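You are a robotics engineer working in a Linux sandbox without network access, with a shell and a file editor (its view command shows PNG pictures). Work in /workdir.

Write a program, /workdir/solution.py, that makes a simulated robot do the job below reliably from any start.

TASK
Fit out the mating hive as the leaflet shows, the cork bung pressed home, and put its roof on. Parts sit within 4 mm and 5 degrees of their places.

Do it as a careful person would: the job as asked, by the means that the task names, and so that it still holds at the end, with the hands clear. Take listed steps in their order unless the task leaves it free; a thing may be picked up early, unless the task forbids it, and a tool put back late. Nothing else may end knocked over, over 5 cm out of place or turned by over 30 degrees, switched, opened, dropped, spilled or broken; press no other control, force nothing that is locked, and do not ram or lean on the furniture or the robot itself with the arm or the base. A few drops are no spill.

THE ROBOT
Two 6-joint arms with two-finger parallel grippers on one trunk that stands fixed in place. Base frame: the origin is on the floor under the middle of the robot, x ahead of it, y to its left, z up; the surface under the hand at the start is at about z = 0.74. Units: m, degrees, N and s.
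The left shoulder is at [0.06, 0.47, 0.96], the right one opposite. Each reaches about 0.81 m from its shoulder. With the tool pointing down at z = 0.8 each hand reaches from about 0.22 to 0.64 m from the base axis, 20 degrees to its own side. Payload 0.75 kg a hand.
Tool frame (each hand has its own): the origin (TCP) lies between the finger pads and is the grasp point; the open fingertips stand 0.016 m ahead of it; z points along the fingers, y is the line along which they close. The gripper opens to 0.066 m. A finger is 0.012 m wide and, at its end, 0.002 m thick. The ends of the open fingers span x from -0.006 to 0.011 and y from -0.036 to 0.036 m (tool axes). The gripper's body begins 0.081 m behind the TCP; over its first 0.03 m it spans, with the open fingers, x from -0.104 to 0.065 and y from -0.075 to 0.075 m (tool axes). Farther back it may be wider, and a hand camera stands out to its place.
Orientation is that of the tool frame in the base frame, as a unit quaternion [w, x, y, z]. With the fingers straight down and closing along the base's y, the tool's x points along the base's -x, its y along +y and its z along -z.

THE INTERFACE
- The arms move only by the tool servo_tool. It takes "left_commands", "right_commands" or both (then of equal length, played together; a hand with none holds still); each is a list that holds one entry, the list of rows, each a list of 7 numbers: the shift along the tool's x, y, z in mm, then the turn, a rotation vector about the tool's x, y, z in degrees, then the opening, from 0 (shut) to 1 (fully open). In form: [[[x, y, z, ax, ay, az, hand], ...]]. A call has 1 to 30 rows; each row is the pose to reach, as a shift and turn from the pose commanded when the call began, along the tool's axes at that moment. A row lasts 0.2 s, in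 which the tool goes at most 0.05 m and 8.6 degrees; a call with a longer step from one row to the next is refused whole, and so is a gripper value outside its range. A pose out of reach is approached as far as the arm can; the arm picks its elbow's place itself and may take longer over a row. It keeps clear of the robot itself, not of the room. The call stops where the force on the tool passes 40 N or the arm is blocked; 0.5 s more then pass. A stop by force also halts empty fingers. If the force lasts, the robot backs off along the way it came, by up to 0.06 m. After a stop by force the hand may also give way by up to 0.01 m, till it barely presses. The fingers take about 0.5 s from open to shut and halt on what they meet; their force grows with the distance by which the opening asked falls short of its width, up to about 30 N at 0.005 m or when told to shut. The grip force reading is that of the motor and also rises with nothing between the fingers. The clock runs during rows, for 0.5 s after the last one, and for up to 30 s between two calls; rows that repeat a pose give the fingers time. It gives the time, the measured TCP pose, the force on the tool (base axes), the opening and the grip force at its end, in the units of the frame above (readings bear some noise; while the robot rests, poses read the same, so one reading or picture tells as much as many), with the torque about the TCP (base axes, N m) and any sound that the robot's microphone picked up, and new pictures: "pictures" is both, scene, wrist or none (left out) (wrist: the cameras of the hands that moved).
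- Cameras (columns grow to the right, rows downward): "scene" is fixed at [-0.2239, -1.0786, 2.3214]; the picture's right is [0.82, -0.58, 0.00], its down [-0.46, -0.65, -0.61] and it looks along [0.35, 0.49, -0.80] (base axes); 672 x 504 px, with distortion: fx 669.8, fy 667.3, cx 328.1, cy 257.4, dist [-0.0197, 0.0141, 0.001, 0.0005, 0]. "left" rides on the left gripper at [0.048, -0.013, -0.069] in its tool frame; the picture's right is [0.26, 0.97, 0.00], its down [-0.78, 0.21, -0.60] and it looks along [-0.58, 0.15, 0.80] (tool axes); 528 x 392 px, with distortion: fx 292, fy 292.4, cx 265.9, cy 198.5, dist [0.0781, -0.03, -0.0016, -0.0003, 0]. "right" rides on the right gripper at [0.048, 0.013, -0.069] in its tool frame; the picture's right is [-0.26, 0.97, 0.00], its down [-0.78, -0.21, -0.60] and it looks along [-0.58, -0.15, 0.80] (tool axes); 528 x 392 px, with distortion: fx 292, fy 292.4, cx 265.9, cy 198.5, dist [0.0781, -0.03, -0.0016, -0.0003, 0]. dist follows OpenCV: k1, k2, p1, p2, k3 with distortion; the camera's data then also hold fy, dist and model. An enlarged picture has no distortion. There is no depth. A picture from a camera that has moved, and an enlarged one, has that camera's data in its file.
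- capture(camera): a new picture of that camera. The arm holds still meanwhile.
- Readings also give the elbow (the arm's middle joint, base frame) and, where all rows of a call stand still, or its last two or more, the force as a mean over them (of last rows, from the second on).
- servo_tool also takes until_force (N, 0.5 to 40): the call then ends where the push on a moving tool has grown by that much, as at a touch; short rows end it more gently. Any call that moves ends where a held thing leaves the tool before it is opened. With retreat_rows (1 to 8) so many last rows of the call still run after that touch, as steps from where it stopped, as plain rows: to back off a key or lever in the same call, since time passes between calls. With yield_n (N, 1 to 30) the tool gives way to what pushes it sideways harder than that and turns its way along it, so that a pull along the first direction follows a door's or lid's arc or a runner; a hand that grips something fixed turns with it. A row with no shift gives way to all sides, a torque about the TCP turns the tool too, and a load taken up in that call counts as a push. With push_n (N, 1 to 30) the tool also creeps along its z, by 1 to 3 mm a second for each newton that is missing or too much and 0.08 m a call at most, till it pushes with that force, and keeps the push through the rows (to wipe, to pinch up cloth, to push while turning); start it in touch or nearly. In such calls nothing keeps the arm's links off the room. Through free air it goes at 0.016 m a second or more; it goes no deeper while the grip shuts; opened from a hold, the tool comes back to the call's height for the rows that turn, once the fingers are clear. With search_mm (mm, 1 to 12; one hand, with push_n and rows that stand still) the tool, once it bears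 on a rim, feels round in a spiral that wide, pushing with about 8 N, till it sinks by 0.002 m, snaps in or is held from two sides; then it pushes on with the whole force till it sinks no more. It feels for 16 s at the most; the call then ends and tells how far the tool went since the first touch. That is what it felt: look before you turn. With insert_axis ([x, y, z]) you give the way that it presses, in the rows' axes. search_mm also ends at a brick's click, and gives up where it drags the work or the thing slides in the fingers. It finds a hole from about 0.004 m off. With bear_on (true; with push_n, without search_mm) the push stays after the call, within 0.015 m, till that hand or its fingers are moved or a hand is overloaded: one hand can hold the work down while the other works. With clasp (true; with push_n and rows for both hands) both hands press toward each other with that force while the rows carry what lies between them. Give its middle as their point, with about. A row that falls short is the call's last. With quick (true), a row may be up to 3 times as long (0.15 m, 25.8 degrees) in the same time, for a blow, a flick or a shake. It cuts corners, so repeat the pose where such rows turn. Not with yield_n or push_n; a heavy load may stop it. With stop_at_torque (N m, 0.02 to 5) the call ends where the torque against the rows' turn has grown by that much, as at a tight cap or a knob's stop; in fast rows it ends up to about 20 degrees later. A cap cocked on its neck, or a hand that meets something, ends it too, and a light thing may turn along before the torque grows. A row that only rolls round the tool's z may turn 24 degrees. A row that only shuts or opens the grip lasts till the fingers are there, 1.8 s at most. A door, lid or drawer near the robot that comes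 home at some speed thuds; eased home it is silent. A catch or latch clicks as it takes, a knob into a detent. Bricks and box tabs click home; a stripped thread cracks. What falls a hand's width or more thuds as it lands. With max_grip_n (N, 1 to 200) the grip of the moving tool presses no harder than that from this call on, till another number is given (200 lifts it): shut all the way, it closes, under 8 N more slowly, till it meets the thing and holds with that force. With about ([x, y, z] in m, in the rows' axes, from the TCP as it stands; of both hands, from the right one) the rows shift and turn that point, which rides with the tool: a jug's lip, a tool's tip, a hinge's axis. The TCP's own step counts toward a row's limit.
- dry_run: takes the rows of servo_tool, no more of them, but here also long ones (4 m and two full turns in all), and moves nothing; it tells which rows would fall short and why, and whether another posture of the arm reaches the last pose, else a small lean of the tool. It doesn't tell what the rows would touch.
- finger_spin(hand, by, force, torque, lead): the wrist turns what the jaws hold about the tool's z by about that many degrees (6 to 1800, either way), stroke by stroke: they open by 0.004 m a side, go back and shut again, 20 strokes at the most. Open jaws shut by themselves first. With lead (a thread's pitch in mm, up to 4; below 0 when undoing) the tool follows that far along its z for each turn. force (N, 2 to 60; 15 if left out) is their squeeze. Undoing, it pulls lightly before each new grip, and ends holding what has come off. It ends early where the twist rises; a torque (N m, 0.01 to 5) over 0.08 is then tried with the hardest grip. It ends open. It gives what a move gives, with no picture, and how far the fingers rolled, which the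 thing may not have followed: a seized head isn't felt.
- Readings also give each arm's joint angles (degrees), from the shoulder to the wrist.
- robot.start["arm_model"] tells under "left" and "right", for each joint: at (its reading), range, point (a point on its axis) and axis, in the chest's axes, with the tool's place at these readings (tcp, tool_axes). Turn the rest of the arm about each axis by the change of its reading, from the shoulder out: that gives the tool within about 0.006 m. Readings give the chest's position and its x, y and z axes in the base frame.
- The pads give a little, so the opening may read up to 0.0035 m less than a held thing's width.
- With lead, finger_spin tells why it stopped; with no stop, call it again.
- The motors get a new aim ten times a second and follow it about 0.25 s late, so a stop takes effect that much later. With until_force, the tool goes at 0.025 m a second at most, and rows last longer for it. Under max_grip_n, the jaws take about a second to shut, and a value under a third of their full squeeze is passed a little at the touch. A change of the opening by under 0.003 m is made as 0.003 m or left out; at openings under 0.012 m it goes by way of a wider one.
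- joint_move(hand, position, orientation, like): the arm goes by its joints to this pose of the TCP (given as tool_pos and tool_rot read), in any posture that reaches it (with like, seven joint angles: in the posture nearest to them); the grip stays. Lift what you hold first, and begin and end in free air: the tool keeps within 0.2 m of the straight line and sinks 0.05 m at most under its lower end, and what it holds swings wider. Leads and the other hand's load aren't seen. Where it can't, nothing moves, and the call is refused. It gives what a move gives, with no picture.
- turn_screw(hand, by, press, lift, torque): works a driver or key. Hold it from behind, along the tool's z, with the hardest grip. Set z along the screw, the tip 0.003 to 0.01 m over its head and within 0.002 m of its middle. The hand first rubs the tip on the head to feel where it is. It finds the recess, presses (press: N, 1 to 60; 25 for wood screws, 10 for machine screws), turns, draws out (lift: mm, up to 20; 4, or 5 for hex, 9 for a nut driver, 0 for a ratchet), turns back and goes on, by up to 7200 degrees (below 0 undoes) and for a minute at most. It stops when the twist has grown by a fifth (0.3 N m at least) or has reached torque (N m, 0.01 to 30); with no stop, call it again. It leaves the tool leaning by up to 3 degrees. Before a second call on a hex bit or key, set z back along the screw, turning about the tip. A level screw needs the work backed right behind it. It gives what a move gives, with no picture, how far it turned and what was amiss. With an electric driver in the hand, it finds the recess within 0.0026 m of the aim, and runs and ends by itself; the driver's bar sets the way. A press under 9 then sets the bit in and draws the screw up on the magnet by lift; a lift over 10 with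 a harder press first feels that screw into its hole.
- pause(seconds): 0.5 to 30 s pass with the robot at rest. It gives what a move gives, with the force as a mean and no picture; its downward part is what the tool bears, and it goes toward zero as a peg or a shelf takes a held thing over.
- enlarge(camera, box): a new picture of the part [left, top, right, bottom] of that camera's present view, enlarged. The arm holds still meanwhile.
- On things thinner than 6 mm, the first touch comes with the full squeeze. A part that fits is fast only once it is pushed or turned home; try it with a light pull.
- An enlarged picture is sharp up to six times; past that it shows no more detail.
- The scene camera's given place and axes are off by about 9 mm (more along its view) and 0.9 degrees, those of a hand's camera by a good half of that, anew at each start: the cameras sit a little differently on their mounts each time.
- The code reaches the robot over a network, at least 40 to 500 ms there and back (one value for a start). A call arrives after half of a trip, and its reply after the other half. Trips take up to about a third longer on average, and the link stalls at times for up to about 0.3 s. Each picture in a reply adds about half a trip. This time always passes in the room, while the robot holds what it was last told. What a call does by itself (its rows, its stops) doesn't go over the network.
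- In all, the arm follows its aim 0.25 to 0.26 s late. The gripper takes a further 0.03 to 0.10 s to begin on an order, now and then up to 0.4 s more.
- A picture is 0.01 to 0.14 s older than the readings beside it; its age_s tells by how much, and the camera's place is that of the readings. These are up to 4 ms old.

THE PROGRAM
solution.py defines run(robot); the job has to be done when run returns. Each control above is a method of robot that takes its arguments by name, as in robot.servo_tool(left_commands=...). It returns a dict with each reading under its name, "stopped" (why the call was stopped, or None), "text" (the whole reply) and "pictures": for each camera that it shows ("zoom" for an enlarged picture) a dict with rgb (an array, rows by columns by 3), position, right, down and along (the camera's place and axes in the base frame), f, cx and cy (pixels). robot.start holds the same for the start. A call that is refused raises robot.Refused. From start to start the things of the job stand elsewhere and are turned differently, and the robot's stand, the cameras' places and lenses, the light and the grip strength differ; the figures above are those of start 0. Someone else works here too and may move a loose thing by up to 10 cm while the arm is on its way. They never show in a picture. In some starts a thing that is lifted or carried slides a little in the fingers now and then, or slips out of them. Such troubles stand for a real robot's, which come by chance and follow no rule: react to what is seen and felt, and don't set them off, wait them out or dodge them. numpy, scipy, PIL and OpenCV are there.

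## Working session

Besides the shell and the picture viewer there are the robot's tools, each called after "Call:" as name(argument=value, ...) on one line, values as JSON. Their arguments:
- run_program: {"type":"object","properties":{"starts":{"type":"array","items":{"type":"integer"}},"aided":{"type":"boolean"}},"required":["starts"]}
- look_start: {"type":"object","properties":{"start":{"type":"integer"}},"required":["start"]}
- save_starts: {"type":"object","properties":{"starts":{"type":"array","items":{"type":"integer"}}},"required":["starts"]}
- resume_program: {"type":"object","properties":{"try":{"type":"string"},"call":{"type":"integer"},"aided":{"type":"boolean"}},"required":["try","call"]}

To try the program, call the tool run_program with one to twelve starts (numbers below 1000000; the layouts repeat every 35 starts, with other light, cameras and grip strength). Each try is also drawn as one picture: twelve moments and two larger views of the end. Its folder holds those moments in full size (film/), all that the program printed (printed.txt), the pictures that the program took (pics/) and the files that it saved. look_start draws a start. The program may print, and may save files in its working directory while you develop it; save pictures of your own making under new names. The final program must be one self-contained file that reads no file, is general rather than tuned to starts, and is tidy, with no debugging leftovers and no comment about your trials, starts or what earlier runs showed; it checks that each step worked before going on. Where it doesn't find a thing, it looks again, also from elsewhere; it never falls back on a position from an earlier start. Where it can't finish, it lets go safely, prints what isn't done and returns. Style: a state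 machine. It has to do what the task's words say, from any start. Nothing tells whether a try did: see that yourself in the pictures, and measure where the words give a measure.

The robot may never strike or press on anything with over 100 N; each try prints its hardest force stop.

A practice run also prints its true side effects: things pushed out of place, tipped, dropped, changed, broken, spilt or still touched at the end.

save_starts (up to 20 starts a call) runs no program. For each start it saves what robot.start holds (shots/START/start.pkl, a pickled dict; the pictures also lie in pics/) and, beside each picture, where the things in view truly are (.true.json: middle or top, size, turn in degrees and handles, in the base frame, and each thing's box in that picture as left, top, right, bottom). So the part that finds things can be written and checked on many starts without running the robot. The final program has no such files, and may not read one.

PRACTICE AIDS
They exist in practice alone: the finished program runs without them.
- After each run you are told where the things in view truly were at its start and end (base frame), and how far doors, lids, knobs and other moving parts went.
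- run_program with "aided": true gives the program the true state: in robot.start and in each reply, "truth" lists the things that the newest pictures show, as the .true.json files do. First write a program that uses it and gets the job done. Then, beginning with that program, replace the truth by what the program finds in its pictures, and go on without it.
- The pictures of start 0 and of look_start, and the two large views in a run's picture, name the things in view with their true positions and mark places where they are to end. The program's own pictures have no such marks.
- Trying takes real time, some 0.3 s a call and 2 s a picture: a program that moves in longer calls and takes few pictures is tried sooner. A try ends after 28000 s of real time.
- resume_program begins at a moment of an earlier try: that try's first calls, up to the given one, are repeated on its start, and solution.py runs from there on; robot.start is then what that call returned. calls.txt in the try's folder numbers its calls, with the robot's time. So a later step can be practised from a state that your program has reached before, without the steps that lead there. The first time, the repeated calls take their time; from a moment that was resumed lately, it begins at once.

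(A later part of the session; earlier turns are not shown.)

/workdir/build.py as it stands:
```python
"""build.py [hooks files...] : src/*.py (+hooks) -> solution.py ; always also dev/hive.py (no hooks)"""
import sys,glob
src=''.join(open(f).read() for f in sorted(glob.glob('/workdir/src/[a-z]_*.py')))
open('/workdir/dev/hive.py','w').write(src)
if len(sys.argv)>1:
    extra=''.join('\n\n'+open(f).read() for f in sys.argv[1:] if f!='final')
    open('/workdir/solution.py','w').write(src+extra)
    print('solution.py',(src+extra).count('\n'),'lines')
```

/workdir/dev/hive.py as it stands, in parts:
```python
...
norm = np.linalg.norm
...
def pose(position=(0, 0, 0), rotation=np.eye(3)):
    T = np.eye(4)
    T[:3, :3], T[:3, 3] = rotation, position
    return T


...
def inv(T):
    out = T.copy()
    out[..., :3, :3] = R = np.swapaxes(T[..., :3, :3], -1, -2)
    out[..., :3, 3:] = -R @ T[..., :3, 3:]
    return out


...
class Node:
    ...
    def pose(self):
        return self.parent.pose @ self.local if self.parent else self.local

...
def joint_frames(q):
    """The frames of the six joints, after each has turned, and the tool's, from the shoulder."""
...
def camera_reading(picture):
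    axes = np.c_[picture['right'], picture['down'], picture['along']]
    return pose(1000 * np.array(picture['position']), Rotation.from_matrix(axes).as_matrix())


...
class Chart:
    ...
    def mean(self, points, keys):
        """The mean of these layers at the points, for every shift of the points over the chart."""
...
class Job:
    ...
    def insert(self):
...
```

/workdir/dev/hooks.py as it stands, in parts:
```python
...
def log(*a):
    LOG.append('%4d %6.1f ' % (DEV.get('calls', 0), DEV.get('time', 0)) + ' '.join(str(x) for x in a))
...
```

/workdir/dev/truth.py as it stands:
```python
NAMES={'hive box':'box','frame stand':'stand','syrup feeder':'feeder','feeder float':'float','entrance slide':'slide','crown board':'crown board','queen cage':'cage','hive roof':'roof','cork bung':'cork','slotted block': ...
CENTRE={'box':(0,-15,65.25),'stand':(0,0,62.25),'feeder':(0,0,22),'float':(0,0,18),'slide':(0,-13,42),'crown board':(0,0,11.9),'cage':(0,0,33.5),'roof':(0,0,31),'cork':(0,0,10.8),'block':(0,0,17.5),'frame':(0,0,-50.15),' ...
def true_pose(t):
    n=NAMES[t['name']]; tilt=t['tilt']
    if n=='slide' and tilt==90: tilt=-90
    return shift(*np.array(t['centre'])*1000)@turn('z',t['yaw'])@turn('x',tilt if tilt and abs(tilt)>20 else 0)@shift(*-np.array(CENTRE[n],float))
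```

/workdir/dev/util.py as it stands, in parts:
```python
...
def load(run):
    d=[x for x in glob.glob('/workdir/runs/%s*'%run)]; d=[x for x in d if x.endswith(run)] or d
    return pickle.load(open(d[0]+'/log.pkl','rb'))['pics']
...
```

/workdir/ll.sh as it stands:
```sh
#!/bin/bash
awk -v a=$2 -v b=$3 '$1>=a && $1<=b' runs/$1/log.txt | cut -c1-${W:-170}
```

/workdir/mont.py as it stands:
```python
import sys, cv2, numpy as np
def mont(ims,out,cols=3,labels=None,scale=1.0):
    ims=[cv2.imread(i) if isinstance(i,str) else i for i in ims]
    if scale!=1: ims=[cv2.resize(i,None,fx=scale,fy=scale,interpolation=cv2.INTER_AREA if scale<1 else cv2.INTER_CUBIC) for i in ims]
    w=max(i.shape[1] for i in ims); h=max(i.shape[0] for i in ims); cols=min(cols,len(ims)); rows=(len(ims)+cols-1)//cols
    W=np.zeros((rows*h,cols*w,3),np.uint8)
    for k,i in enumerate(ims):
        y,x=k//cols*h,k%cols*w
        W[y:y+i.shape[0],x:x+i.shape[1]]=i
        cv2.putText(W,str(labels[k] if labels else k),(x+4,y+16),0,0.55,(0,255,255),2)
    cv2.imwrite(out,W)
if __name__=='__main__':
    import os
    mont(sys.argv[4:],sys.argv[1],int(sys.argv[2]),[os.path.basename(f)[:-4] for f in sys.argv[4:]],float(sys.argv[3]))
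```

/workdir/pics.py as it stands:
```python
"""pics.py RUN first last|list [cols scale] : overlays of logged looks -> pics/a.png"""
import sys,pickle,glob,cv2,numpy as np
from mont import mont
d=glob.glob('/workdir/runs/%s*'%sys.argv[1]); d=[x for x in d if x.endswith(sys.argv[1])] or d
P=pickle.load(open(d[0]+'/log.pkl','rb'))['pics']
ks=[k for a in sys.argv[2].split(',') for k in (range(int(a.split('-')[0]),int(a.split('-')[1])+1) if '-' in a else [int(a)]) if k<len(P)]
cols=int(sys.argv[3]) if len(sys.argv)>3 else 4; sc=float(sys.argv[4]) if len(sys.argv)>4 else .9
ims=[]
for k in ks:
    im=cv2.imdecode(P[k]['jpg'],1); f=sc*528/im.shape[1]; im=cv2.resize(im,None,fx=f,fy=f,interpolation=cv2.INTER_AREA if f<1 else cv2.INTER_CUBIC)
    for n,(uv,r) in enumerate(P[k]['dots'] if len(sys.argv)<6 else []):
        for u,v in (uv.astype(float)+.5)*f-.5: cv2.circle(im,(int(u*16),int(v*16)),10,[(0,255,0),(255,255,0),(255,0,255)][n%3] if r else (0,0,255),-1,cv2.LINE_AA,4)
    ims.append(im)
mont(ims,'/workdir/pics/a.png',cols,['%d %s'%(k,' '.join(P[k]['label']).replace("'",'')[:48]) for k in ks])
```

```bash
cd /workdir; ./sm.py 017 | cut -c1-700
```

```text
105: feed*6 floa@308(3.2,0d|4.1) floa@358(3.2,4d|2.2) floa@397(1.8,3d|0.4) excl fram*1 fram fram*1 <782 R slide Stuck('the slide does not go in')*7> x2 slid@972(3.9,1d|) <1154 R slide Stuck('the slide does not go in')*7> x2 slid@1349(4.4,2d|) slid slid crow cork*6@1681(1.0,1d|3.3) <1851 R cage Stuck('the cage does not go in')*7> cage cage@1925(2.1,1d|3.4) roof@1973(3.2,0d|1.0)
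107: feed@70(1.3,0d|2.7) floa floa@128(1.2,0d|2.5) excl fram fram fram x5 slid slid@456(1.3,4d|1.6) slid*1 <512 R crown board Lost(crown board)> crow crow*3 cork cage [686 STOPPED servo_tool stopped in row 5 (right hand): the held] [686 TEXT stopped in row 5 (right hand): the held thing left th] <686 R roof Stopped('stopped in row 5 (right hand): the held thing> roof@740(7.0,1d|2.1) roof@783(7.0,1d|2.1) roof@827(3.6,5d|8.0) x6 roof*1@1009(3.3,4d|8.0) roof@1051(3.3,5d|8.0) roof@1092(3.2,5d|8.0) roof@1146(2.5,5d|8.7) x5
108: feed floa floa excl fram*2 fram fram slid crow crow cork cage roof
109: <54 G feeder no way to move the feeder>
111: feed floa floa excl fram fram fram slid@371(0.7,3d|1.6) slid crow crow cork cage roof@584(2.7,0d|1.6)
113: feed floa floa excl fram fram fram slid crow crow*1 cork cage roof@578(2.5,0d|0.4)
117: feed floa floa excl fram fram fram slid crow cork cage*1 roof
118: feed feed*1 floa floa floa x4 slid box excl fram fram fram x4 slid slid crow crow*1 cork cage roof@816(2.5,0d|1.3)
120: <46 R feeder Lost(box)> <71 G feeder not found: box> <71 S feeder> feed
121: feed*1 floa@127(2.1,0d|2.8) floa <164 R cork Lost(cork)> x2 box excl fram fram*1 fram@446(1.4,4d|1.0) [466 TEXT heard: thud] <472 R slide Lost(slide)> <514 G slide not found: slide>
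122: <49 G not found: stand>
124: cork box feed floa@124(1.8,0d|2.6) floa excl fram fram fram@362(1.3,3d|1.6) slid slid slid crow cork cage roof@604(3.1,0d|1.1)
```

```bash
cd /workdir; grep calibrate runs/017_*/log.txt | cut -c1-150; ./ll.sh 017_start105 40 130 | grep -v "swing\|jaws" | cut -c1-175 | head -90
```

```text
runs/017_start105/log.txt:   3    7.4 calibrate right True ['0.80/12', '0.80/8', '0.80/6'] [ 0.4  4.7 -9.9  0.  -0.3  0.5] 
runs/017_start105/log.txt:   8   22.8 calibrate left True ['0.79/4', '0.79/5', '0.79/9'] [-4.2 -4.1  7.8 -0.   0.1  0.1] 
runs/017_start107/log.txt:   3    7.4 calibrate right True ['0.82/2', '0.82/2', '0.82/4'] [-0.4 -2.8  2.5 -0.1 -0.  -0.3] 
runs/017_start107/log.txt:   8   24.1 calibrate left True ['0.80/2', '0.80/2', '0.80/4'] [ 0.5 -3.1  3.2 -0.1 -0.  -0.3] 
runs/017_start108/log.txt:   3    7.3 calibrate right True ['0.84/7', '0.84/6', '0.84/7'] [-2.5 -6.2 -0.3  0.2 -0.1  0.2] 
runs/017_start108/log.txt:   7   21.2 calibrate left True ['0.81/6', '0.81/2', '0.81/2'] [-1.4  3.2 -6.1 -0.1  0.  -0.1] 
runs/017_start109/log.txt:   3    7.1 calibrate right True ['0.78/5', '0.78/3', '0.78/4'] [ 4.6  1.7 -1.5 -0.1 -0.   0. ] 
runs/017_start109/log.txt:   7   21.3 calibrate left True ['0.77/3', '0.77/4', '0.77/6'] [ 2.9 -3.7  4.9 -0.2  0.2  0.1] 
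runs/017_start111/log.txt:   3    7.4 calibrate right True ['0.81/2', '0.81/3', '0.81/6'] [ 2.6  1.9  7.4 -0.2 -0.   0.1] 
runs/017_start111/log.txt:   9   25.2 calibrate left True ['0.79/1', '0.79/3', '0.79/7'] [-0.3  0.8 10.  -0.2  0.1 -0.2] 
runs/017_start113/log.txt:   3    7.3 calibrate right True ['0.80/8', '0.80/4', '0.80/2'] [ 0.8  1.8 -9.7 -0.4 -0.1 -0.1] 
runs/017_start113/log.txt:  10   25.0 calibrate left True ['0.79/4', '0.79/3', '0.79/5'] [-3.8  2.9  2.2 -0.2 -0.1  0.1] 
runs/017_start117/log.txt:   3    7.5 calibrate right True ['0.83/2', '0.83/4', '0.83/9'] [ 2.5  1.  10.9 -0.2  0.2  0. ] 
runs/017_start117/log.txt:   7   22.7 calibrate left True ['0.78/9', '0.78/6', '0.78/6'] [ 1.  -6.1 -3.7  0.   0.   0.4] 
runs/017_start118/log.txt:   3    7.1 calibrate right True ['0.84/8', '0.84/6', '0.84/6'] [-5.9  3.1 -2.6  0.  -0.2  0.3] 
runs/017_start118/log.txt:   8   22.5 calibrate left True ['0.78/7', '0.78/4', '0.78/3'] [-4.1  2.6 -6.  -0.2  0.1  0.1] 
runs/017_start120/log.txt:   3    7.1 calibrate right True ['0.82/3', '0.82/2', '0.82/3'] [ 1.8 -3.  -0.3  0.  -0.2 -0.1] 
runs/017_start120/log.txt:   7   21.8 calibrate left True ['0.81/2', '0.81/3', '0.81/6'] [-2.8 -2.7  5.1 -0.1  0.1 -0.2] 
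runs/017_start121/log.txt:   3    7.3 calibrate right True ['0.77/1', '0.77/2', '0.77/5'] [2.1 2.3 6.2 0.  0.1 0.1] 
runs/017_start121/log.txt:   9   23.9 calibrate left True ['0.75/6', '0.75/5', '0.75/6'] [ 3.7  4.   0.5 -0.2  0.4 -0.2] 
runs/017_start122/log.txt:   3    7.1 calibrate right True ['0.86/4', '0.86/3', '0.86/4'] [ 2.4  2.   0.7 -0.3 -0.1  0.3] 
runs/017_start122/log.txt:   7   20.5 calibrate left True ['0.77/5', '0.77/2', '0.77/1'] [-2.6  1.1 -5.5 -0.2  0.  -0. ] 
runs/017_start124/log.txt:   3    7.2 calibrate right True ['0.83/3', '0.83/2', '0.83/4'] [-2.5 -0.6  1.1  0.1 -0.2  0.4] 
runs/017_start124/log.txt:  10   23.9 calibrate left True ['0.82/6', '0.82/6', '0.82/9'] [-3.1  6.1  4.9 -0.1  0.  -0.1] 
  43  111.5 == insert feeder 
  45  114.2     settle right miss 1.4 
  46  114.2   pic 27 left box True 0.70/1 0.70/0 len 1467 moved [-0.7 -2.1  0.5  0.  -0.1  0. ] vs truth [ 2.8 -0.7  0.2] tilt 0/0
  46  114.2   pic 27 left feeder True 0.64/9 0.65/6 len 1021 moved [ 2.2 -2.4 -0.2  0.2 -0.3 -0.2] vs truth [ 3.3 -2.5 -0.7] tilt 0/0
  47  114.2   pic 28 right box True 0.67/21 0.67/2 len 651 moved [-5.4 -0.2  0.7 -0.1  0.3  0.1] vs truth [ 2.6 -1.   0.2] tilt 0/0
  47  114.2   pic 28 right feeder True 0.50/21 0.62/1 len 706 moved [-5.6 -0.1  0.1 -0.1  0.5  0.2] vs truth [ 2.  -0.8 -0.8] tilt 0/0
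  53  123.6     settle right miss 0.6 
  53  123.6     settle right miss 0.6 
  54  123.6   pic 29 left box True 0.70/0 0.70/0 len 1445 moved [-0.   0.1 -0.   0.1  0.  -0. ] vs truth [ 2.6 -1.   0.2] tilt 0/0
  54  123.6   pic 29 left feeder True 0.53/22 0.64/2 len 1008 moved [ 6.1 -1.2 -0.1 -0.1 -0.5 -0.2] vs truth [ 2.9 -1.4 -0.8] tilt 0/0
  55  123.6   pic 30 right box True 0.56/1 0.53/8 len 440 moved [-0.3  0.1 -0.1  0.  -0.  -0. ] vs truth [ 2.5 -1.   0.2] tilt 0/0
  55  123.6   pic 30 right feeder True 0.32/5 0.62/2 len 706 moved [-6.2  0.9  0.3  0.1  0.5  0.2] vs truth [ 2.  -0.2 -0.3] tilt 0/0
  61  132.9     settle right miss 0.7 
  61  132.9     settle right miss 0.7 
  62  132.9   pic 31 left box True 0.70/0 0.70/0 len 1369 moved [-0.  0.  0.  0.  0. -0.] vs truth [ 2.5 -1.   0.2] tilt 0/0
  62  132.9   pic 31 left feeder True 0.52/23 0.65/3 len 1006 moved [ 6.3 -1.3 -0.  -0.2 -0.5 -0.2] vs truth [ 3.3 -2.2 -0.7] tilt 0/0
  63  132.9   pic 32 right box True 0.53/0 0.51/5 len 456 moved [-0.1  0.2  0.   0.  -0.  -0. ] vs truth [ 2.5 -1.   0.2] tilt 0/0
  63  132.9   pic 32 right feeder True 0.31/4 0.62/2 len 706 moved [-6.3  1.1  0.1  0.2  0.5  0.2] vs truth [ 2.7 -0.7 -0.6] tilt 0/1
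  67  139.7     settle right miss 1.0 
  67  139.7     settle right miss 1.0 
  68  139.7   pic 33 left box True 0.71/1 0.71/0 len 1362 moved [ 0.2 -0.1  0.1  0.  -0.   0. ] vs truth [ 2.5 -1.   0.2] tilt 0/0
  68  139.7   pic 33 left feeder True 0.53/23 0.64/2 len 1003 moved [ 6.3 -0.9  0.3 -0.1 -0.5 -0.3] vs truth [ 3.6 -2.2 -0.9] tilt 0/0
  69  139.7   pic 34 right box True 0.56/0 0.56/0 len 488 moved [-0.  -0.  -0.1  0.  -0.  -0. ] vs truth [ 2.5 -1.   0.2] tilt 0/0
  69  139.7   pic 34 right feeder True 0.30/2 0.62/2 len 706 moved [-6.3  0.8 -0.1  0.1  0.5  0.3] vs truth [ 2.6 -0.7 -0.9] tilt 0/1
  72  145.3     settle right miss 0.7 
  73  147.0   lower 40.5 height 39.6 at [-0.4  1.  39.5 -0.   0.1 -0.1] 
  74  147.0   pic 35 left box True 0.71/1 0.72/0 len 1334 moved [ 0.2 -0.   0.   0.   0.   0. ] vs truth [ 2.5 -1.   0.2] tilt 0/0
  74  147.0   pic 35 left feeder False 0.32/14 0.40/4 len 902 moved [0. 0. 0. 0. 0. 0.] vs truth [ 9.4 -4.  -1.1] tilt 7/0
  75  147.0   pic 36 right box True 0.73/0 0.75/0 len 419 moved [-0.2  0.2  0.1  0.  -0.  -0. ] vs truth [ 2.5 -1.1  0.2] tilt 0/0
  75  147.0   pic 36 right feeder True 0.48/7 0.54/3 len 794 moved [-0.   0.3 -1.4 -0.4  1.4  0.2] vs truth [ 2.1 -2.4 -2.5] tilt 8/2
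  76  150.8   lower -1.5 height 35.6 at [-4.4 -1.2 34.1 -1.   1.2 -0.2] 
  76  150.8   gate 47.5 False height 35.6 at [-4.4 -1.2 34.1 -1.   1.2 -0.2] (7.1s)
  78  153.4     settle right miss 1.9 
  79  153.4   pic 37 left box True 0.71/0 0.71/0 len 1342 moved [ 0.1 -0.1  0.  -0.   0.  -0. ] vs truth [ 2.5 -1.1  0.2] tilt 0/0
  79  153.4   pic 37 left feeder True 0.45/11 0.63/4 len 993 moved [ 6.2 -1.3  2.1  0.4 -1.6 -0.5] vs truth [ 3.6 -1.7 -0.4] tilt 1/2
  80  153.4   pic 38 right box True 0.51/0 0.51/0 len 603 moved [-0.1  0.1  0.   0.  -0.   0. ] vs truth [ 2.4 -1.1  0.2] tilt 0/0
  80  153.4   pic 38 right feeder True 0.31/2 0.62/2 len 706 moved [-6.4  0.6  0.1 -0.2  0.5  0.3] vs truth [ 1.9 -0.1 -0.4] tilt 1/1
  84  160.2     settle right miss 0.3 
  84  160.2     settle right miss 0.3 
  85  160.2   pic 39 left box True 0.70/0 0.70/0 len 1342 moved [-0.  0. -0.  0.  0. -0.] vs truth [ 2.4 -1.1  0.2] tilt 0/0
  85  160.2   pic 39 left feeder True 0.42/7 0.65/2 len 998 moved [ 6.4 -0.9 -0.2 -0.1 -0.5 -0.2] vs truth [ 3.  -2.4 -0.9] tilt 0/0
  86  160.2   pic 40 right box True 0.56/0 0.52/4 len 444 moved [-0.2 -0.1  0.  -0.   0.   0. ] vs truth [ 2.4 -1.1  0.2] tilt 0/0
  86  160.2   pic 40 right feeder True 0.31/3 0.61/2 len 703 moved [-6.5  0.9  0.3  0.4  0.6  0.2] vs truth [ 2.  -0.1 -0.6] tilt 0/0
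  89  166.6     settle right miss 0.5 
  89  166.6     settle right miss 0.5 
  90  166.6   pic 41 left box True 0.70/0 0.71/1 len 1350 moved [ 0. -0. -0.  0.  0. -0.] vs truth [ 2.4 -1.1  0.2] tilt 0/0
  90  166.6   pic 41 left feeder True 0.42/7 0.63/2 len 998 moved [ 6.4 -1.  -0.3 -0.3 -0.5 -0.3] vs truth [ 2.6 -2.5 -0.4] tilt 0/0
  91  166.6   pic 42 right box True 0.56/0 0.48/7 len 448 moved [-0.   0.2 -0.   0.  -0.  -0. ] vs truth [ 2.4 -1.1  0.2] tilt 0/0
  91  166.6   pic 42 right feeder True 0.30/3 0.61/2 len 703 moved [-6.4  0.9  0.4  0.3  0.5  0.3] vs truth [ 2.  -0.9 -1. ] tilt 0/0
  97  176.6     settle right miss 1.0 
  97  176.6     settle right miss 1.0 
  98  176.6   pic 43 left box True 0.70/1 0.70/0 len 1350 moved [-0.1  0.1 -0.1  0.   0.  -0. ] vs truth [ 2.4 -1.1  0.2] tilt 0/0
  98  176.6   pic 43 left feeder True 0.48/19 0.63/2 len 1001 moved [ 6.3 -1.  -0.5 -0.1 -0.5 -0.2] vs truth [ 2.5 -2.  -1. ] tilt 0/0
  99  176.6   pic 44 right box True 0.53/0 0.52/4 len 452 moved [ 0.1 -0.  -0.1 -0.  -0.   0. ] vs truth [ 2.3 -1.1  0.2] tilt 0/0
  99  176.6   pic 44 right feeder True 0.32/6 0.61/2 len 745 moved [-6.2  0.5  0.1 -0.1  0.6  0.2] vs truth [ 1.8 -0.1 -1.6] tilt 0/1
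 103  184.4     settle right miss 0.5 
 104  186.0   lower 40.5 height 43.8 at [-0.7 -0.9 43.5 -0.2  0.2  0.1] 
 105  186.0   pic 45 left box True 0.70/0 0.70/0 len 1342 moved [ 0.  -0.  -0.1  0.   0.   0. ] vs truth [ 2.3 -1.1  0.2] tilt 0/0
 105  186.0   pic 45 left feeder True 0.56/22 0.54/5 len 904 moved [ 6.1 -1.  -0.  -1.5 -0.7 -0.1] vs truth [ 3.6 -3.1 -1.1] tilt 3/2
 106  186.0   pic 46 right box True 0.61/2 0.60/0 len 504 moved [-0.4  0.4 -0.   0.   0.  -0. ] vs truth [ 2.3 -1.1  0.2] tilt 0/0
 106  186.0   pic 46 right feeder True 0.32/5 0.61/2 len 713 moved [-6.1 -0.7  0.8 -1.5  0.5  0.4] vs truth [ 2.5 -1.  -0.8] tilt 3/3
 106  186.0   gate 47.5 False height 46.9 at [ 6.1 -4.5 43.8 -3.1  0.2  0.4] (9.6s)
 107  189.5     settle right miss 1.5 
 108  189.5   pic 47 left box True 0.69/0 0.69/0 len 1341 moved [-0. -0. -0.  0.  0. -0.] vs truth [ 2.3 -1.1  0.2] tilt 0/0
 108  189.5   pic 47 left feeder True 0.42/12 0.60/2 len 1008 moved [ 6.2  0.4 -2.   1.4 -0.8 -0.4] vs truth [ 2.8 -2.  -2.9] tilt 3/1
 109  189.5   pic 48 right box True 0.58/0 0.58/0 len 504 moved [-0.2 -0.1 -0.   0.   0.   0. ] vs truth [ 2.3 -1.1  0.2] tilt 0/0
 109  189.5   pic 48 right feeder True 0.42/19 0.61/2 len 701 moved [-6.2  1.2  2.1  1.5  0.7  0.2] vs truth [ 2.  -0.4 -0.8] tilt 3/3
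 115  199.1     settle right miss 0.7 
 115  199.1     settle right miss 0.7 
 116  199.1   pic 49 left box True 0.71/0 0.70/0 len 1353 moved [-0. -0. -0.  0.  0. -0.] vs truth [ 2.3 -1.1  0.2] tilt 0/0
 116  199.1   pic 49 left feeder True 0.41/7 0.64/2 len 1001 moved [ 6.4 -0.6 -0.2  0.1 -0.4 -0.2] vs truth [ 3.3 -1.8 -0.6] tilt 1/0
 117  199.1   pic 50 right box True 0.55/0 0.55/0 len 500 moved [-0.1  0.2  0.   0.   0.  -0. ] vs truth [ 2.3 -1.1  0.2] tilt 0/0
 117  199.1   pic 50 right feeder True 0.32/3 0.61/2 len 703 moved [-6.5  0.8  0.3  0.3  0.5  0.2] vs truth [ 2.6 -0.5  0. ] tilt 1/1
 121  205.9     settle right miss 0.8 
 121  205.9     settle right miss 0.8 
 122  205.9   pic 51 left box True 0.71/0 0.70/0 len 1345 moved [ 0.1 -0.  -0.  -0.  -0.   0. ] vs truth [ 2.3 -1.1  0.2] tilt 0/0
 122  205.9   pic 51 left feeder True 0.41/7 0.63/2 len 1001 moved [ 6.5 -1.1 -0.3 -0.3 -0.7 -0.3] vs truth [ 2.6 -1.8 -0.7] tilt 0/1
 123  205.9   pic 52 right box True 0.55/0 0.55/0 len 496 moved [ 0.   0.1 -0.   0.  -0.   0. ] vs truth [ 2.2 -1.1  0.2] tilt 0/0
 123  205.9   pic 52 right feeder True 0.34/4 0.61/2 len 703 moved [-6.5  1.   0.3  0.4  0.7  0.3] vs truth [ 1.8 -0.6 -0.7] tilt 0/0
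 125  210.9     settle right miss 0.7 
 125  210.9     settle right miss 0.7 
 126  210.9   pic 53 left box True 0.71/0 0.71/0 len 1346 moved [ 0.  0. -0.  0.  0. -0.] vs truth [ 2.2 -1.1  0.2] tilt 0/0
 126  210.9   pic 53 left feeder True 0.53/23 0.64/2 len 1001 moved [ 6.1 -1.   0.3 -0.2 -0.4 -0.3] vs truth [ 2.5 -2.3 -0.8] tilt 0/0
 127  210.9   pic 54 right box True 0.55/0 0.52/6 len 444 moved [-0.1 -0.  -0.1 -0.  -0.   0. ] vs truth [ 2.2 -1.1  0.2] tilt 0/0
 127  210.9   pic 54 right feeder True 0.31/2 0.61/2 len 703 moved [-6.2  0.9 -0.1  0.2  0.4  0.3] vs truth [ 1.9 -0.6 -1. ] tilt 0/0
 129  215.5     settle right miss 0.6 
 130  217.1   lower 40.5 height 40.6 at [ 0.1  0.8 40.6  0.  -0.   0.2] 
```

```bash
cd /workdir/dev; python3 ../build.py >/dev/null; cat > /tmp/x.py <<'EOF'
import sys; sys.path.insert(0,'/workdir/dev')
from util import *
D=pickle.load(open('/workdir/runs/017_start105/log.pkl','rb')); P=D['pics']
for k in list(range(24,35)):
    for f in P[k]['fits']:
        T=f['C']@f['after']
        print(k,P[k]['call'],f['camera'],f['name'],f['result'],'C',f['C'][:3,3],'thing',T[:3,3],'tool',f['arms'][1][2][:3,3],'sd',np.sqrt(np.diag(f['doubt'])[:3]))
for c,t in D['history']:
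    if 40<c<70: print(c,[(x['name'][:5],x['centre']) for x in t if x['name'] in('syrup feeder','hive box')])
EOF
python3 /tmp/x.py; cd ..; python3 pics.py 017_start105 27,28,31,32 2 1.0
```

```text
24 30 right feeder True C [ 260.17 -272.34  913.97] thing [ 309.73 -279.3   739.94] tool [ 312.01 -277.14  834.08] sd [2.71 2.26 1.14]
25 32 right feeder True C [ 260.28 -273.05  886.38] thing [ 309.85 -279.26  739.95] tool [ 311.54 -278.09  806.12] sd [0.33 0.33 0.41]
26 39 right feeder True C [ 260.55 -272.76  912.67] thing [ 308.52 -278.2   785.33] tool [ 311.49 -277.54  832.19] sd [2.06 0.55 1.54]
27 46 left box True C [397.64 180.09 998.62] thing [397.27 -83.73 739.95] tool [462.29 -79.79 915.51] sd [4.19 3.33 2.71]
27 46 left feeder True C [398.14 179.58 998.87] thing [463.16 -77.48 868.29] tool [461.58 -77.88 915.24] sd [2.2  1.24 1.61]
28 47 right box True C [508.22 -88.35 995.58] thing [397.09 -84.01 739.96] tool [458.77 -76.3  914.69] sd [1.34 1.09 0.74]
28 47 right feeder True C [508.21 -88.35 995.59] thing [462.07 -75.87 868.16] tool [458.75 -76.3  914.7 ] sd [0.39 0.32 0.44]
29 54 left box True C [399.33 179.19 998.3 ] thing [397.12 -84.05 739.97] tool [460.65 -81.67 914.84] sd [0.32 0.47 0.29]
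29 54 left feeder True C [399.42 179.09 998.31] thing [457.81 -80.44 868.17] tool [460.58 -81.57 914.85] sd [1.38 0.59 1.1 ]
30 55 right box True C [503.29 -91.32 995.21] thing [397.03 -84.04 739.96] tool [453.84 -79.63 914.24] sd [0.42 0.51 0.35]
30 55 right feeder True C [503.25 -91.29 995.22] thing [457.08 -79.33 867.74] tool [453.81 -79.61 914.25] sd [0.35 0.65 0.43]
31 62 left box True C [399.9  179.3  997.71] thing [397.03 -84.05 739.96] tool [461.27 -81.53 915.86] sd [0.24 0.38 0.23]
31 62 left feeder True C [399.97 179.23 997.71] thing [458.24 -80.18 869.26] tool [461.21 -81.44 915.86] sd [1.38 0.55 1.09]
32 63 right box True C [503.59 -90.97 997.01] thing [396.99 -84.03 739.96] tool [454.42 -79.17 915.89] sd [0.4  0.48 0.33]
32 63 right feeder True C [503.56 -90.93 997.02] thing [457.86 -78.77 869.41] tool [454.39 -79.14 915.89] sd [0.33 0.65 0.41]
33 68 left box True C [400.4  179.25 997.5 ] thing [397.   -84.04 739.96] tool [460.43 -81.31 915.44] sd [0.22 0.34 0.21]
33 68 left feeder True C [400.45 179.21 997.49] thing [457.55 -80.27 869.13] tool [460.38 -81.25 915.44] sd [1.37 0.52 1.08]
34 69 right box True C [502.44 -91.24 996.69] thing [396.97 -84.04 739.96] tool [453.34 -79.12 915.56] sd [0.38 0.46 0.31]
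34 69 right feeder True C [502.41 -91.21 996.69] thing [456.78 -78.8  869.09] tool [453.32 -79.1  915.56] sd [0.32 0.64 0.4 ]
41 [('hive ', [0.395, -0.098, 0.805]), ('syrup', [0.459, -0.078, 0.901])]
42 [('hive ', [0.395, -0.098, 0.805]), ('syrup', [0.459, -0.077, 0.901])]
43 [('hive ', [0.395, -0.098, 0.805]), ('syrup', [0.459, -0.077, 0.901])]
44 [('hive ', [0.395, -0.098, 0.805]), ('syrup', [0.458, -0.077, 0.889])]
45 [('hive ', [0.395, -0.098, 0.805]), ('syrup', [0.46, -0.075, 0.891])]
46 [('hive ', [0.395, -0.098, 0.805]), ('syrup', [0.46, -0.075, 0.891])]
47 [('hive ', [0.395, -0.098, 0.805]), ('syrup', [0.46, -0.075, 0.891])]
48 [('hive ', [0.395, -0.098, 0.805]), ('syrup', [0.456, -0.078, 0.891])]
49 [('hive ', [0.395, -0.098, 0.805]), ('syrup', [0.456, -0.078, 0.892])]
50 [('hive ', [0.395, -0.098, 0.805]), ('syrup', [0.453, -0.081, 0.887])]
51 [('hive ', [0.395, -0.098, 0.805]), ('syrup', [0.454, -0.078, 0.892])]
52 [('hive ', [0.395, -0.098, 0.805]), ('syrup', [0.455, -0.078, 0.893])]
53 [('hive ', [0.395, -0.098, 0.805]), ('syrup', [0.455, -0.079, 0.891])]
54 [('hive ', [0.395, -0.098, 0.805]), ('syrup', [0.455, -0.079, 0.891])]
55 [('hive ', [0.395, -0.098, 0.805]), ('syrup', [0.455, -0.079, 0.89])]
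56 [('hive ', [0.395, -0.098, 0.805]), ('syrup', [0.455, -0.079, 0.89])]
57 [('hive ', [0.395, -0.098, 0.805]), ('syrup', [0.455, -0.079, 0.891])]
58 [('hive ', [0.395, -0.098, 0.805]), ('syrup', [0.455, -0.079, 0.892])]
59 [('hive ', [0.395, -0.098, 0.805]), ('syrup', [0.455, -0.079, 0.888])]
60 [('hive ', [0.395, -0.098, 0.805]), ('syrup', [0.454, -0.08, 0.888])]
61 [('hive ', [0.395, -0.098, 0.805]), ('syrup', [0.455, -0.078, 0.892])]
62 [('hive ', [0.395, -0.098, 0.805]), ('syrup', [0.455, -0.078, 0.892])]
63 [('hive ', [0.395, -0.098, 0.805]), ('syrup', [0.455, -0.078, 0.892])]
64 [('hive ', [0.395, -0.098, 0.805]), ('syrup', [0.454, -0.078, 0.89])]
65 [('hive ', [0.395, -0.098, 0.805]), ('syrup', [0.456, -0.078, 0.892])]
66 [('hive ', [0.395, -0.098, 0.805]), ('syrup', [0.456, -0.078, 0.892])]
67 [('hive ', [0.395, -0.098, 0.805]), ('syrup', [0.454, -0.078, 0.892])]
68 [('hive ', [0.395, -0.098, 0.805]), ('syrup', [0.454, -0.078, 0.892])]
69 [('hive ', [0.395, -0.098, 0.805]), ('syrup', [0.454, -0.078, 0.892])]
```

View /workdir/pics/a.png

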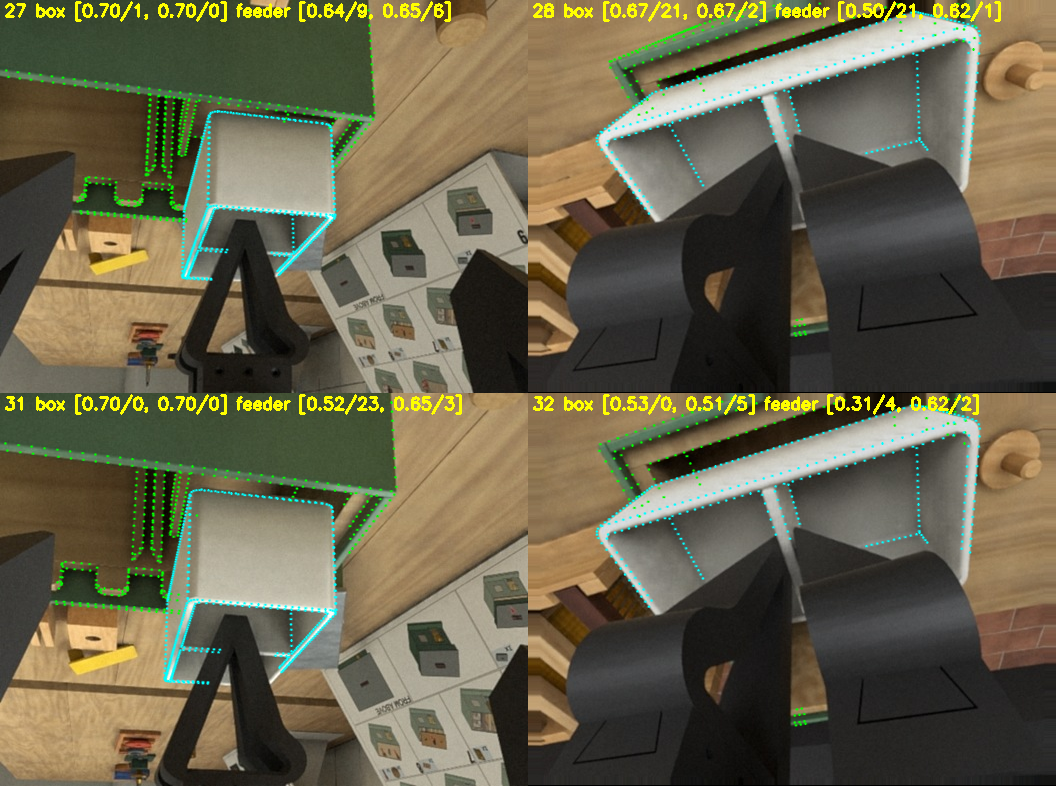

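```bash
cd /workdir/dev; cat t_read4.py | head -30; cat > t_jump.py <<'EOF'
from util import *
for run in sys.argv[1:]:
  for d in sorted(glob.glob('/workdir/runs/%s*'%run)):
    P=pickle.load(open(d+'/log.pkl','rb'))['pics']; P=[p for p in P if p['fits']]
    for ai,side in enumerate(('left','right')):
        rows=[]
        for a,b in zip(P,P[1:]):
            if b['call']==a['call']+1 and b['fits'][0]['camera']==side and a['fits'][0]['camera']!=side:
                A,B=(joint_frames(p['fits'][-1]['arms'][ai][0])[-1] for p in(a,b))
                rows.append((A,B[:3,3]-A[:3,3]))
        if len(rows)<5: continue
        dd=np.array([r[1] for r in rows]); R=np.array([r[0][:3,:3] for r in rows])
        X=np.concatenate([R,np.tile(np.eye(3),(len(R),1,1))],2).reshape(-1,6); sol=np.linalg.lstsq(X,dd.ravel(),rcond=None)[0]
        print(d[-3:],side,len(rows),'jump max %.1f'%norm(dd,axis=1).max(),'tool part',sol[:3].round(1),'base part',sol[3:].round(1),'resid %.2f'%np.abs(X@sol-dd.ravel()).max())
EOF
python3 t_jump.py 017
```

```text
from util import *
from scipy.optimize import least_squares
for n in (70,71,73,75,80,81):
    d='/workdir/runs/015_start%d'%n; s=pickle.load(open(f'/workdir/shots/{n}/start.pkl','rb'))
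    P=pickle.load(open(d+'/log.pkl','rb'))['pics']; D={0:[],1:[]}
    for p,nx in zip(P,P[1:]):
        if not(p['fits'] and nx['fits']) or nx['call']!=p['call']+1: continue
        a,b=p['fits'][-1],nx['fits'][-1]
        if a['camera']==b['camera']: continue
        i=int(b['camera']=='right'); A,B=(joint_frames(f['arms'][i][0])[-1] for f in(a,b))
        if norm(B[:3,3]-A[:3,3])>0: D[i].append((B[:3,3]-A[:3,3],A[:3,:3]))
    for i,L in D.items():
        side=('left','right')[i]; w,x,y,z=s[side+'_tool_rot']; T=pose(1000*np.array(s[side+'_tool_pos']),Rotation.from_quat([x,y,z,w]).as_matrix()); M=inv(T)@camera_reading(s['pictures'][side])
        y=np.concatenate([l[0] for l in L]); X=np.vstack([np.c_[np.eye(3),l[1]] for l in L]); c=least_squares(lambda c:np.r_[X@c-y,.05*c,3*(c[:3]+T[:3,:3]@c[3:])],np.zeros(6),loss='soft_l1',f_scale=.3).x
        m=s['arm_model'][side]
        print(n,side[0],'start mount',M[:3,3],'-> true',M[:3,3]+c[3:],'base',c[:3],'shoulder',1000*(np.array(s['chest position'])+m['point'][1]),'chest',1000*np.array(s['chest position']))
print(s['arm_model']['left'])
105 left 35 jump max 1.3 tool part [ 0.2 -0.   0.3] base part [ 0.3  0.2 -0.1] resid 0.75
105 right 280 jump max 10.2 tool part [-3.5 -1.   5. ] base part [-3.5  1.1  5. ] resid 1.74
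107 left 34 jump max 1.1 tool part [-0.2 -0.2 -0.1] base part [0.1 0.  0. ] resid 0.99
107 right 103 jump max 2.9 tool part [-0.1 -0.   0.1] base part [0.1 0.2 0.1] resid 2.80
108 left 28 jump max 1.7 tool part [-0.  -0.1 -0.1] base part [-0.1 -0.2 -0.2] resid 1.54
108 right 31 jump max 3.7 tool part [-0.1 -0.1 -0.4] base part [ 0.2  0.2 -0.3] resid 3.50
111 left 12 jump max 0.6 tool part [ 0.1 -0.1  0.1] base part [ 0.2 -0.  -0. ] resid 0.40
111 right 43 jump max 6.1 tool part [ 0.2 -0.  -0.5] base part [-0.2 -0.2 -1. ] resid 5.17
113 left 23 jump max 3.5 tool part [ 0.1 -0.  -0. ] base part [ 0.  -0.2 -0.2] resid 3.24
113 right 34 jump max 3.3 tool part [-0.1 -0.  -0.1] base part [-0.3 -0.1 -0.7] resid 2.44
117 left 26 jump max 3.6 tool part [-0.2  0.  -0. ] base part [-0.2 -0.1 -0.3] resid 3.05
117 right 36 jump max 2.3 tool part [-0.1  0.2  0. ] base part [-0.3 -0.2 -0.6] resid 1.35
118 left 21 jump max 0.6 tool part [-0.1  0.2 -0. ] base part [-0.1 -0.1 -0.1] resid 0.48
118 right 44 jump max 2.5 tool part [-0.1  0.2  0. ] base part [-0.2 -0.  -0.2] resid 1.88
121 left 7 jump max 0.6 tool part [-0.   0.1 -1.6] base part [ 0.6 -1.  -1.6] resid 0.23
121 right 31 jump max 1.8 tool part [ 0.1 -0.1  0. ] base part [ 0.3  0.2 -0.3] resid 1.36
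124 left 32 jump max 2.7 tool part [ 1.5 -0.3  1.2] base part [1.  0.6 1. ] resid 1.19
124 right 27 jump max 1.4 tool part [ 0.  -0.1  0.1] base part [-0.2 -0.  -0.1] resid 1.15
```

```bash
cd /workdir; ls runs/017_start105 runs/017_start105/pics | head -20; head -c 900 runs/017_start105/calls.txt; ls shots; cd dev; cat > /tmp/x.py <<'EOF'
import sys; sys.path.insert(0,'/workdir/dev')
from util import *
import os
for n in sorted(map(int,os.listdir('/workdir/shots'))):
    s=pickle.load(open(f'/workdir/shots/{n}/start.pkl','rb')); out=[]
    for side,sg in(('left',-1),('right',1)):
        w,x,y,z=s[side+'_tool_rot']; T=pose(1000*np.array(s[side+'_tool_pos']),Rotation.from_quat([x,y,z,w]).as_matrix()); M=inv(T)@camera_reading(s['pictures'][side])
        sh=1000*(np.array(s['chest position'])+s['arm_model'][side]['point'][1]); q=np.array(s[side+'_joint angles'])[[0,1,3,4,5,6]]
        out+=[(M[:3,3]-(47.8,12.7*sg,-69.3)).round(1),(T[:3,3]-sh-joint_frames(q)[-1][:3,3]).round(1)]
    print(n,*out)
EOF
python3 /tmp/x.py
```

```text
runs/017_start105:
calls.txt
film
film.png
log.pkl
log.txt
pics
printed.txt
solution.py

runs/017_start105/pics:
000_left.json
000_left.png
000_right.json
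000_right.png
000_scene.json
000_scene.png
004_right.json
004_right.png
005_right.json
1 6.1 s servo_tool
2 7.4 s servo_tool
3 7.5 s capture
4 8.1 s capture
5 11.9 s enlarge
6 14.3 s enlarge
7 22.8 s servo_tool
8 22.9 s capture
9 23.4 s capture
10 24.8 s enlarge
11 31.9 s servo_tool
12 32.0 s capture
13 35.2 s enlarge
14 37.0 s enlarge
15 41.3 s enlarge
16 44.5 s servo_tool
17 44.6 s capture
18 49.4 s enlarge
19 50.8 s enlarge
20 51.3 s enlarge
21 54.4 s servo_tool
22 54.5 s capture
23 56.9 s enlarge
24 57.7 s enlarge
25 60.2 s servo_tool
26 60.3 s capture
27 64.5 s enlarge
28 65.4 s capture
29 82.7 s servo_tool
30 82.8 s enlarge
31 84.9 s servo_tool
32 85.0 s enlarge
33 86.6 s servo_tool
34 87.8 s servo_tool
35 89.6 s servo_tool
36 90.9 s servo_tool
37 92.5 s servo_tool
38 94.3 s servo_tool
39 94.5 s capture
40 101.8 s servo_tool
41 104.0 s servo_tool
42 109.7 s servo_tool
43 111.5 s servo_tool
44 112.9 s servo_tool
45 114.2 s servo_tool
46 114.3 s enlarge
47 115.3 s capt0
1
10
11
12
13
14
15
16
17
18
19
2
3
4
43
5
6
7
70
71
73
75
8
80
81
9
0 [-0.2 -0.3 -0.8] [   0.5 -675.2    0.1] [ 0.8 -0.1 -0.9] [ 0.1 -0.2  0. ]
1 [ 0.2  0.4 -0.7] [  -0. -759.    1.] [-0.7  0.7 -0.6] [-0.2  0.3  1. ]
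2 [ 0.4  0.6 -0.7] [   0.6 -822.1    0.2] [-0.9  0.1 -0.8] [ 0.5 -0.   0.2]
3 [ 0.6 -0.1 -0.9] [  -0.4 -691.9   -0.5] [ 0.6  1.  -0.8] [0.  0.5 0.4]
4 [ 0.3 -0.4 -0.6] [   0.  -657.     0.1] [ 0.9  0.4 -0.6] [-0.1  0.3  0.1]
5 [-0.1  0.4 -0.4] [   0.2 -860.9    0.4] [-0.9  0.1 -0.3] [-0.2  0.2  0.1]
6 [-0.1  0.7 -0.7] [  -0.2 -800.4    0.1] [-0.9 -0.4 -0.7] [-0.2  0.2  0.7]
7 [-1.7  0.6  1.4] [   0.1 -811.     0.5] [-0.4 -1.  -0.9] [ 0.3 -0.5  0.7]
8 [ 0.4 -0.2 -0.6] [   0.5 -699.1   -0. ] [ 1.2  0.3 -0.7] [-0.   0.1 -0.2]
9 [ 0.5 -0.5 -0.8] [  -0.2 -830.9    0.3] [ 0.5  1.1 -0.9] [-0.   0.1  0.6]
10 [ 0.5  0.5 -0.5] [  -0.1 -735.6    0.5] [-1.2  0.7 -1.1] [0.  0.1 0.6]
11 [ 0.5  0.  -0.8] [   0.3 -623.9    0.8] [-0.4  0.7 -0.8] [-0.  -0.3 -0. ]
12 [-4.5  0.3  4.4] [  -0.4 -661.6    0.4] [ 0.8 -1.  -0.8] [ 0.2 -0.1  0.1]
13 [-2.6  0.8  2. ] [   0.4 -454.4   -0. ] [ 0.  -1.2 -0.8] [0.3 0.1 0.4]
14 [-0.   0.5 -0.5] [   0.2 -752.9   -0. ] [-1.   0.2 -0.8] [0.3 0.3 0.4]
15 [ 0.5 -0.1 -0.3] [   0.4 -671.7    0.2] [-0.2  0.8 -0.7] [-0.1 -0.2 -0.1]
16 [-0.7  0.  -0.8] [  -0.  -757.4   -0.1] [ 0.3 -0.7 -0.5] [ 0.1 -0.2  0.2]
17 [-0.3  0.5 -0.9] [   0.2 -567.7    0.3] [-1.1 -0.1 -1. ] [ 0.4 -0.3  0.6]
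18 [ 0.1 -0.7 -1. ] [   0.4 -750.3    0.3] [ 1.  -0.2 -1. ] [0.4 0.2 0.2]
19 [-0.7  0.2 -0.8] [  0.1 485.1   0.5] [-0.4 -0.8 -0.8] [ 0.5 -0.3  0.9]
43 [-0.4 -0.3 -0.6] [   0.1 -733.2    0.2] [ 0.2 -0.7 -0.8] [0.4 0.  0.7]
70 [ 0.7  0.5 -0.9] [   0.4 -654.3    0.3] [-0.5  1.  -0.8] [0.  0.1 0.8]
71 [-0.1 -0.5 -0.6] [   0.1 -697.     0.7] [ 1.   0.3 -0.8] [0.2 0.1 0.6]
73 [-0.2  0.7 -0.5] [   0.  -660.1    0.4] [-1.1 -0.5 -0.9] [-0.1  0.2  0. ]
75 [-0.1 -0.6 -0.9] [   0.4 -756.7    0.8] [ 1.2 -0.3 -0.9] [-0.  -0.1  0.1]
80 [-0.3  0.2 -0.6] [   0.1 -724.9    0.3] [-0.5 -1.3 -1.3] [-0.   0.5  0.6]
81 [-0.4 -0.5 -0.7] [  -0.  -710.8    0.5] [ 1.1 -0.5 -0.9] [ 0.3  0.2 -0.1]
```

```bash
cd /workdir; cat runs/017_start111/pics/004_right.json; ls runs/017_start111/pics | wc -l; ls runs/017_start111/pics | sed -n '20,30p'; cd dev; cat > /tmp/x.py <<'EOF'
import sys; sys.path.insert(0,'/workdir/dev')
from util import *
A=[];B=[]
for d in sorted(glob.glob('/workdir/runs/017*')):
    if d.endswith('105') or d.endswith('124'): continue
    calls={int(l.split()[0]):(float(l.split()[1]),l.split()[3]) for l in open(d+'/calls.txt')}
    P=pickle.load(open(d+'/log.pkl','rb'))['pics']; P=[p for p in P if p['fits']]
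    for ai,side in enumerate(('left','right')):
        for i,b in enumerate(P):
            if b['fits'][0]['camera']!=side or not i: continue
            a=P[i-1]
            if any(calls[c][1]=='servo_tool' for c in range(a['call']+1,b['call'])): continue
            j=i-1; own=False
            while j>=0 and not any(calls[c][1]=='servo_tool' for c in range(P[j]['call']+1,b['call'])):
                own|=P[j]['fits'][0]['camera']==side; j-=1
            Ta,Tb=(joint_frames(p['fits'][-1]['arms'][ai][0])[-1] for p in(a,b))
            (B if own else A).append(np.r_[Tb[:3,3]-Ta[:3,3],calls[b['call']][0]-calls[a['call']][0]])
for n,X in(('reply->picture',np.array(A)),('picture->picture',np.array(B))):
    m=norm(X[:,:3],axis=1); print(n,len(X),'pct 50 80 90 95 99',np.percentile(m,[50,80,90,95,99]),'mean',X.mean(0))
EOF
python3 /tmp/x.py
```

```text
{"position": [0.477, -0.6045, 1.1734], "right": [-0.0546, -0.9981, 0.0283], "down": [-0.9984, 0.054, -0.0214], "along": [0.0198, -0.0294, -0.9994], "f": 292.0, "cx": 265.9, "cy": 198.5, "fy": 292.4, "dist": [0.0781, -0.03, -0.0016, -0.0003, 0], "model": "radial", "age_s": 0.021}374
013_left.png
014_zoom.json
014_zoom.png
017_left.json
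017_left.png
018_zoom.json
018_zoom.png
020_zoom.json
020_zoom.png
023_right.json
023_right.png
reply->picture 474 pct 50 80 90 95 99 [0.57 0.84 1.13 1.42 2.97] mean [-0.08 -0.01 -0.23  1.19]Traceback (most recent call last):
  File "/tmp/x.py", line 19, in <module>
    m=norm(X[:,:3],axis=1); print(n,len(X),'pct 50 80 90 95 99',np.percentile(m,[50,80,90,95,99]),'mean',X.mean(0))
           ~^^^^^^
IndexError: too many indices for array: array is 1-dimensional, but 2 were indexed
```

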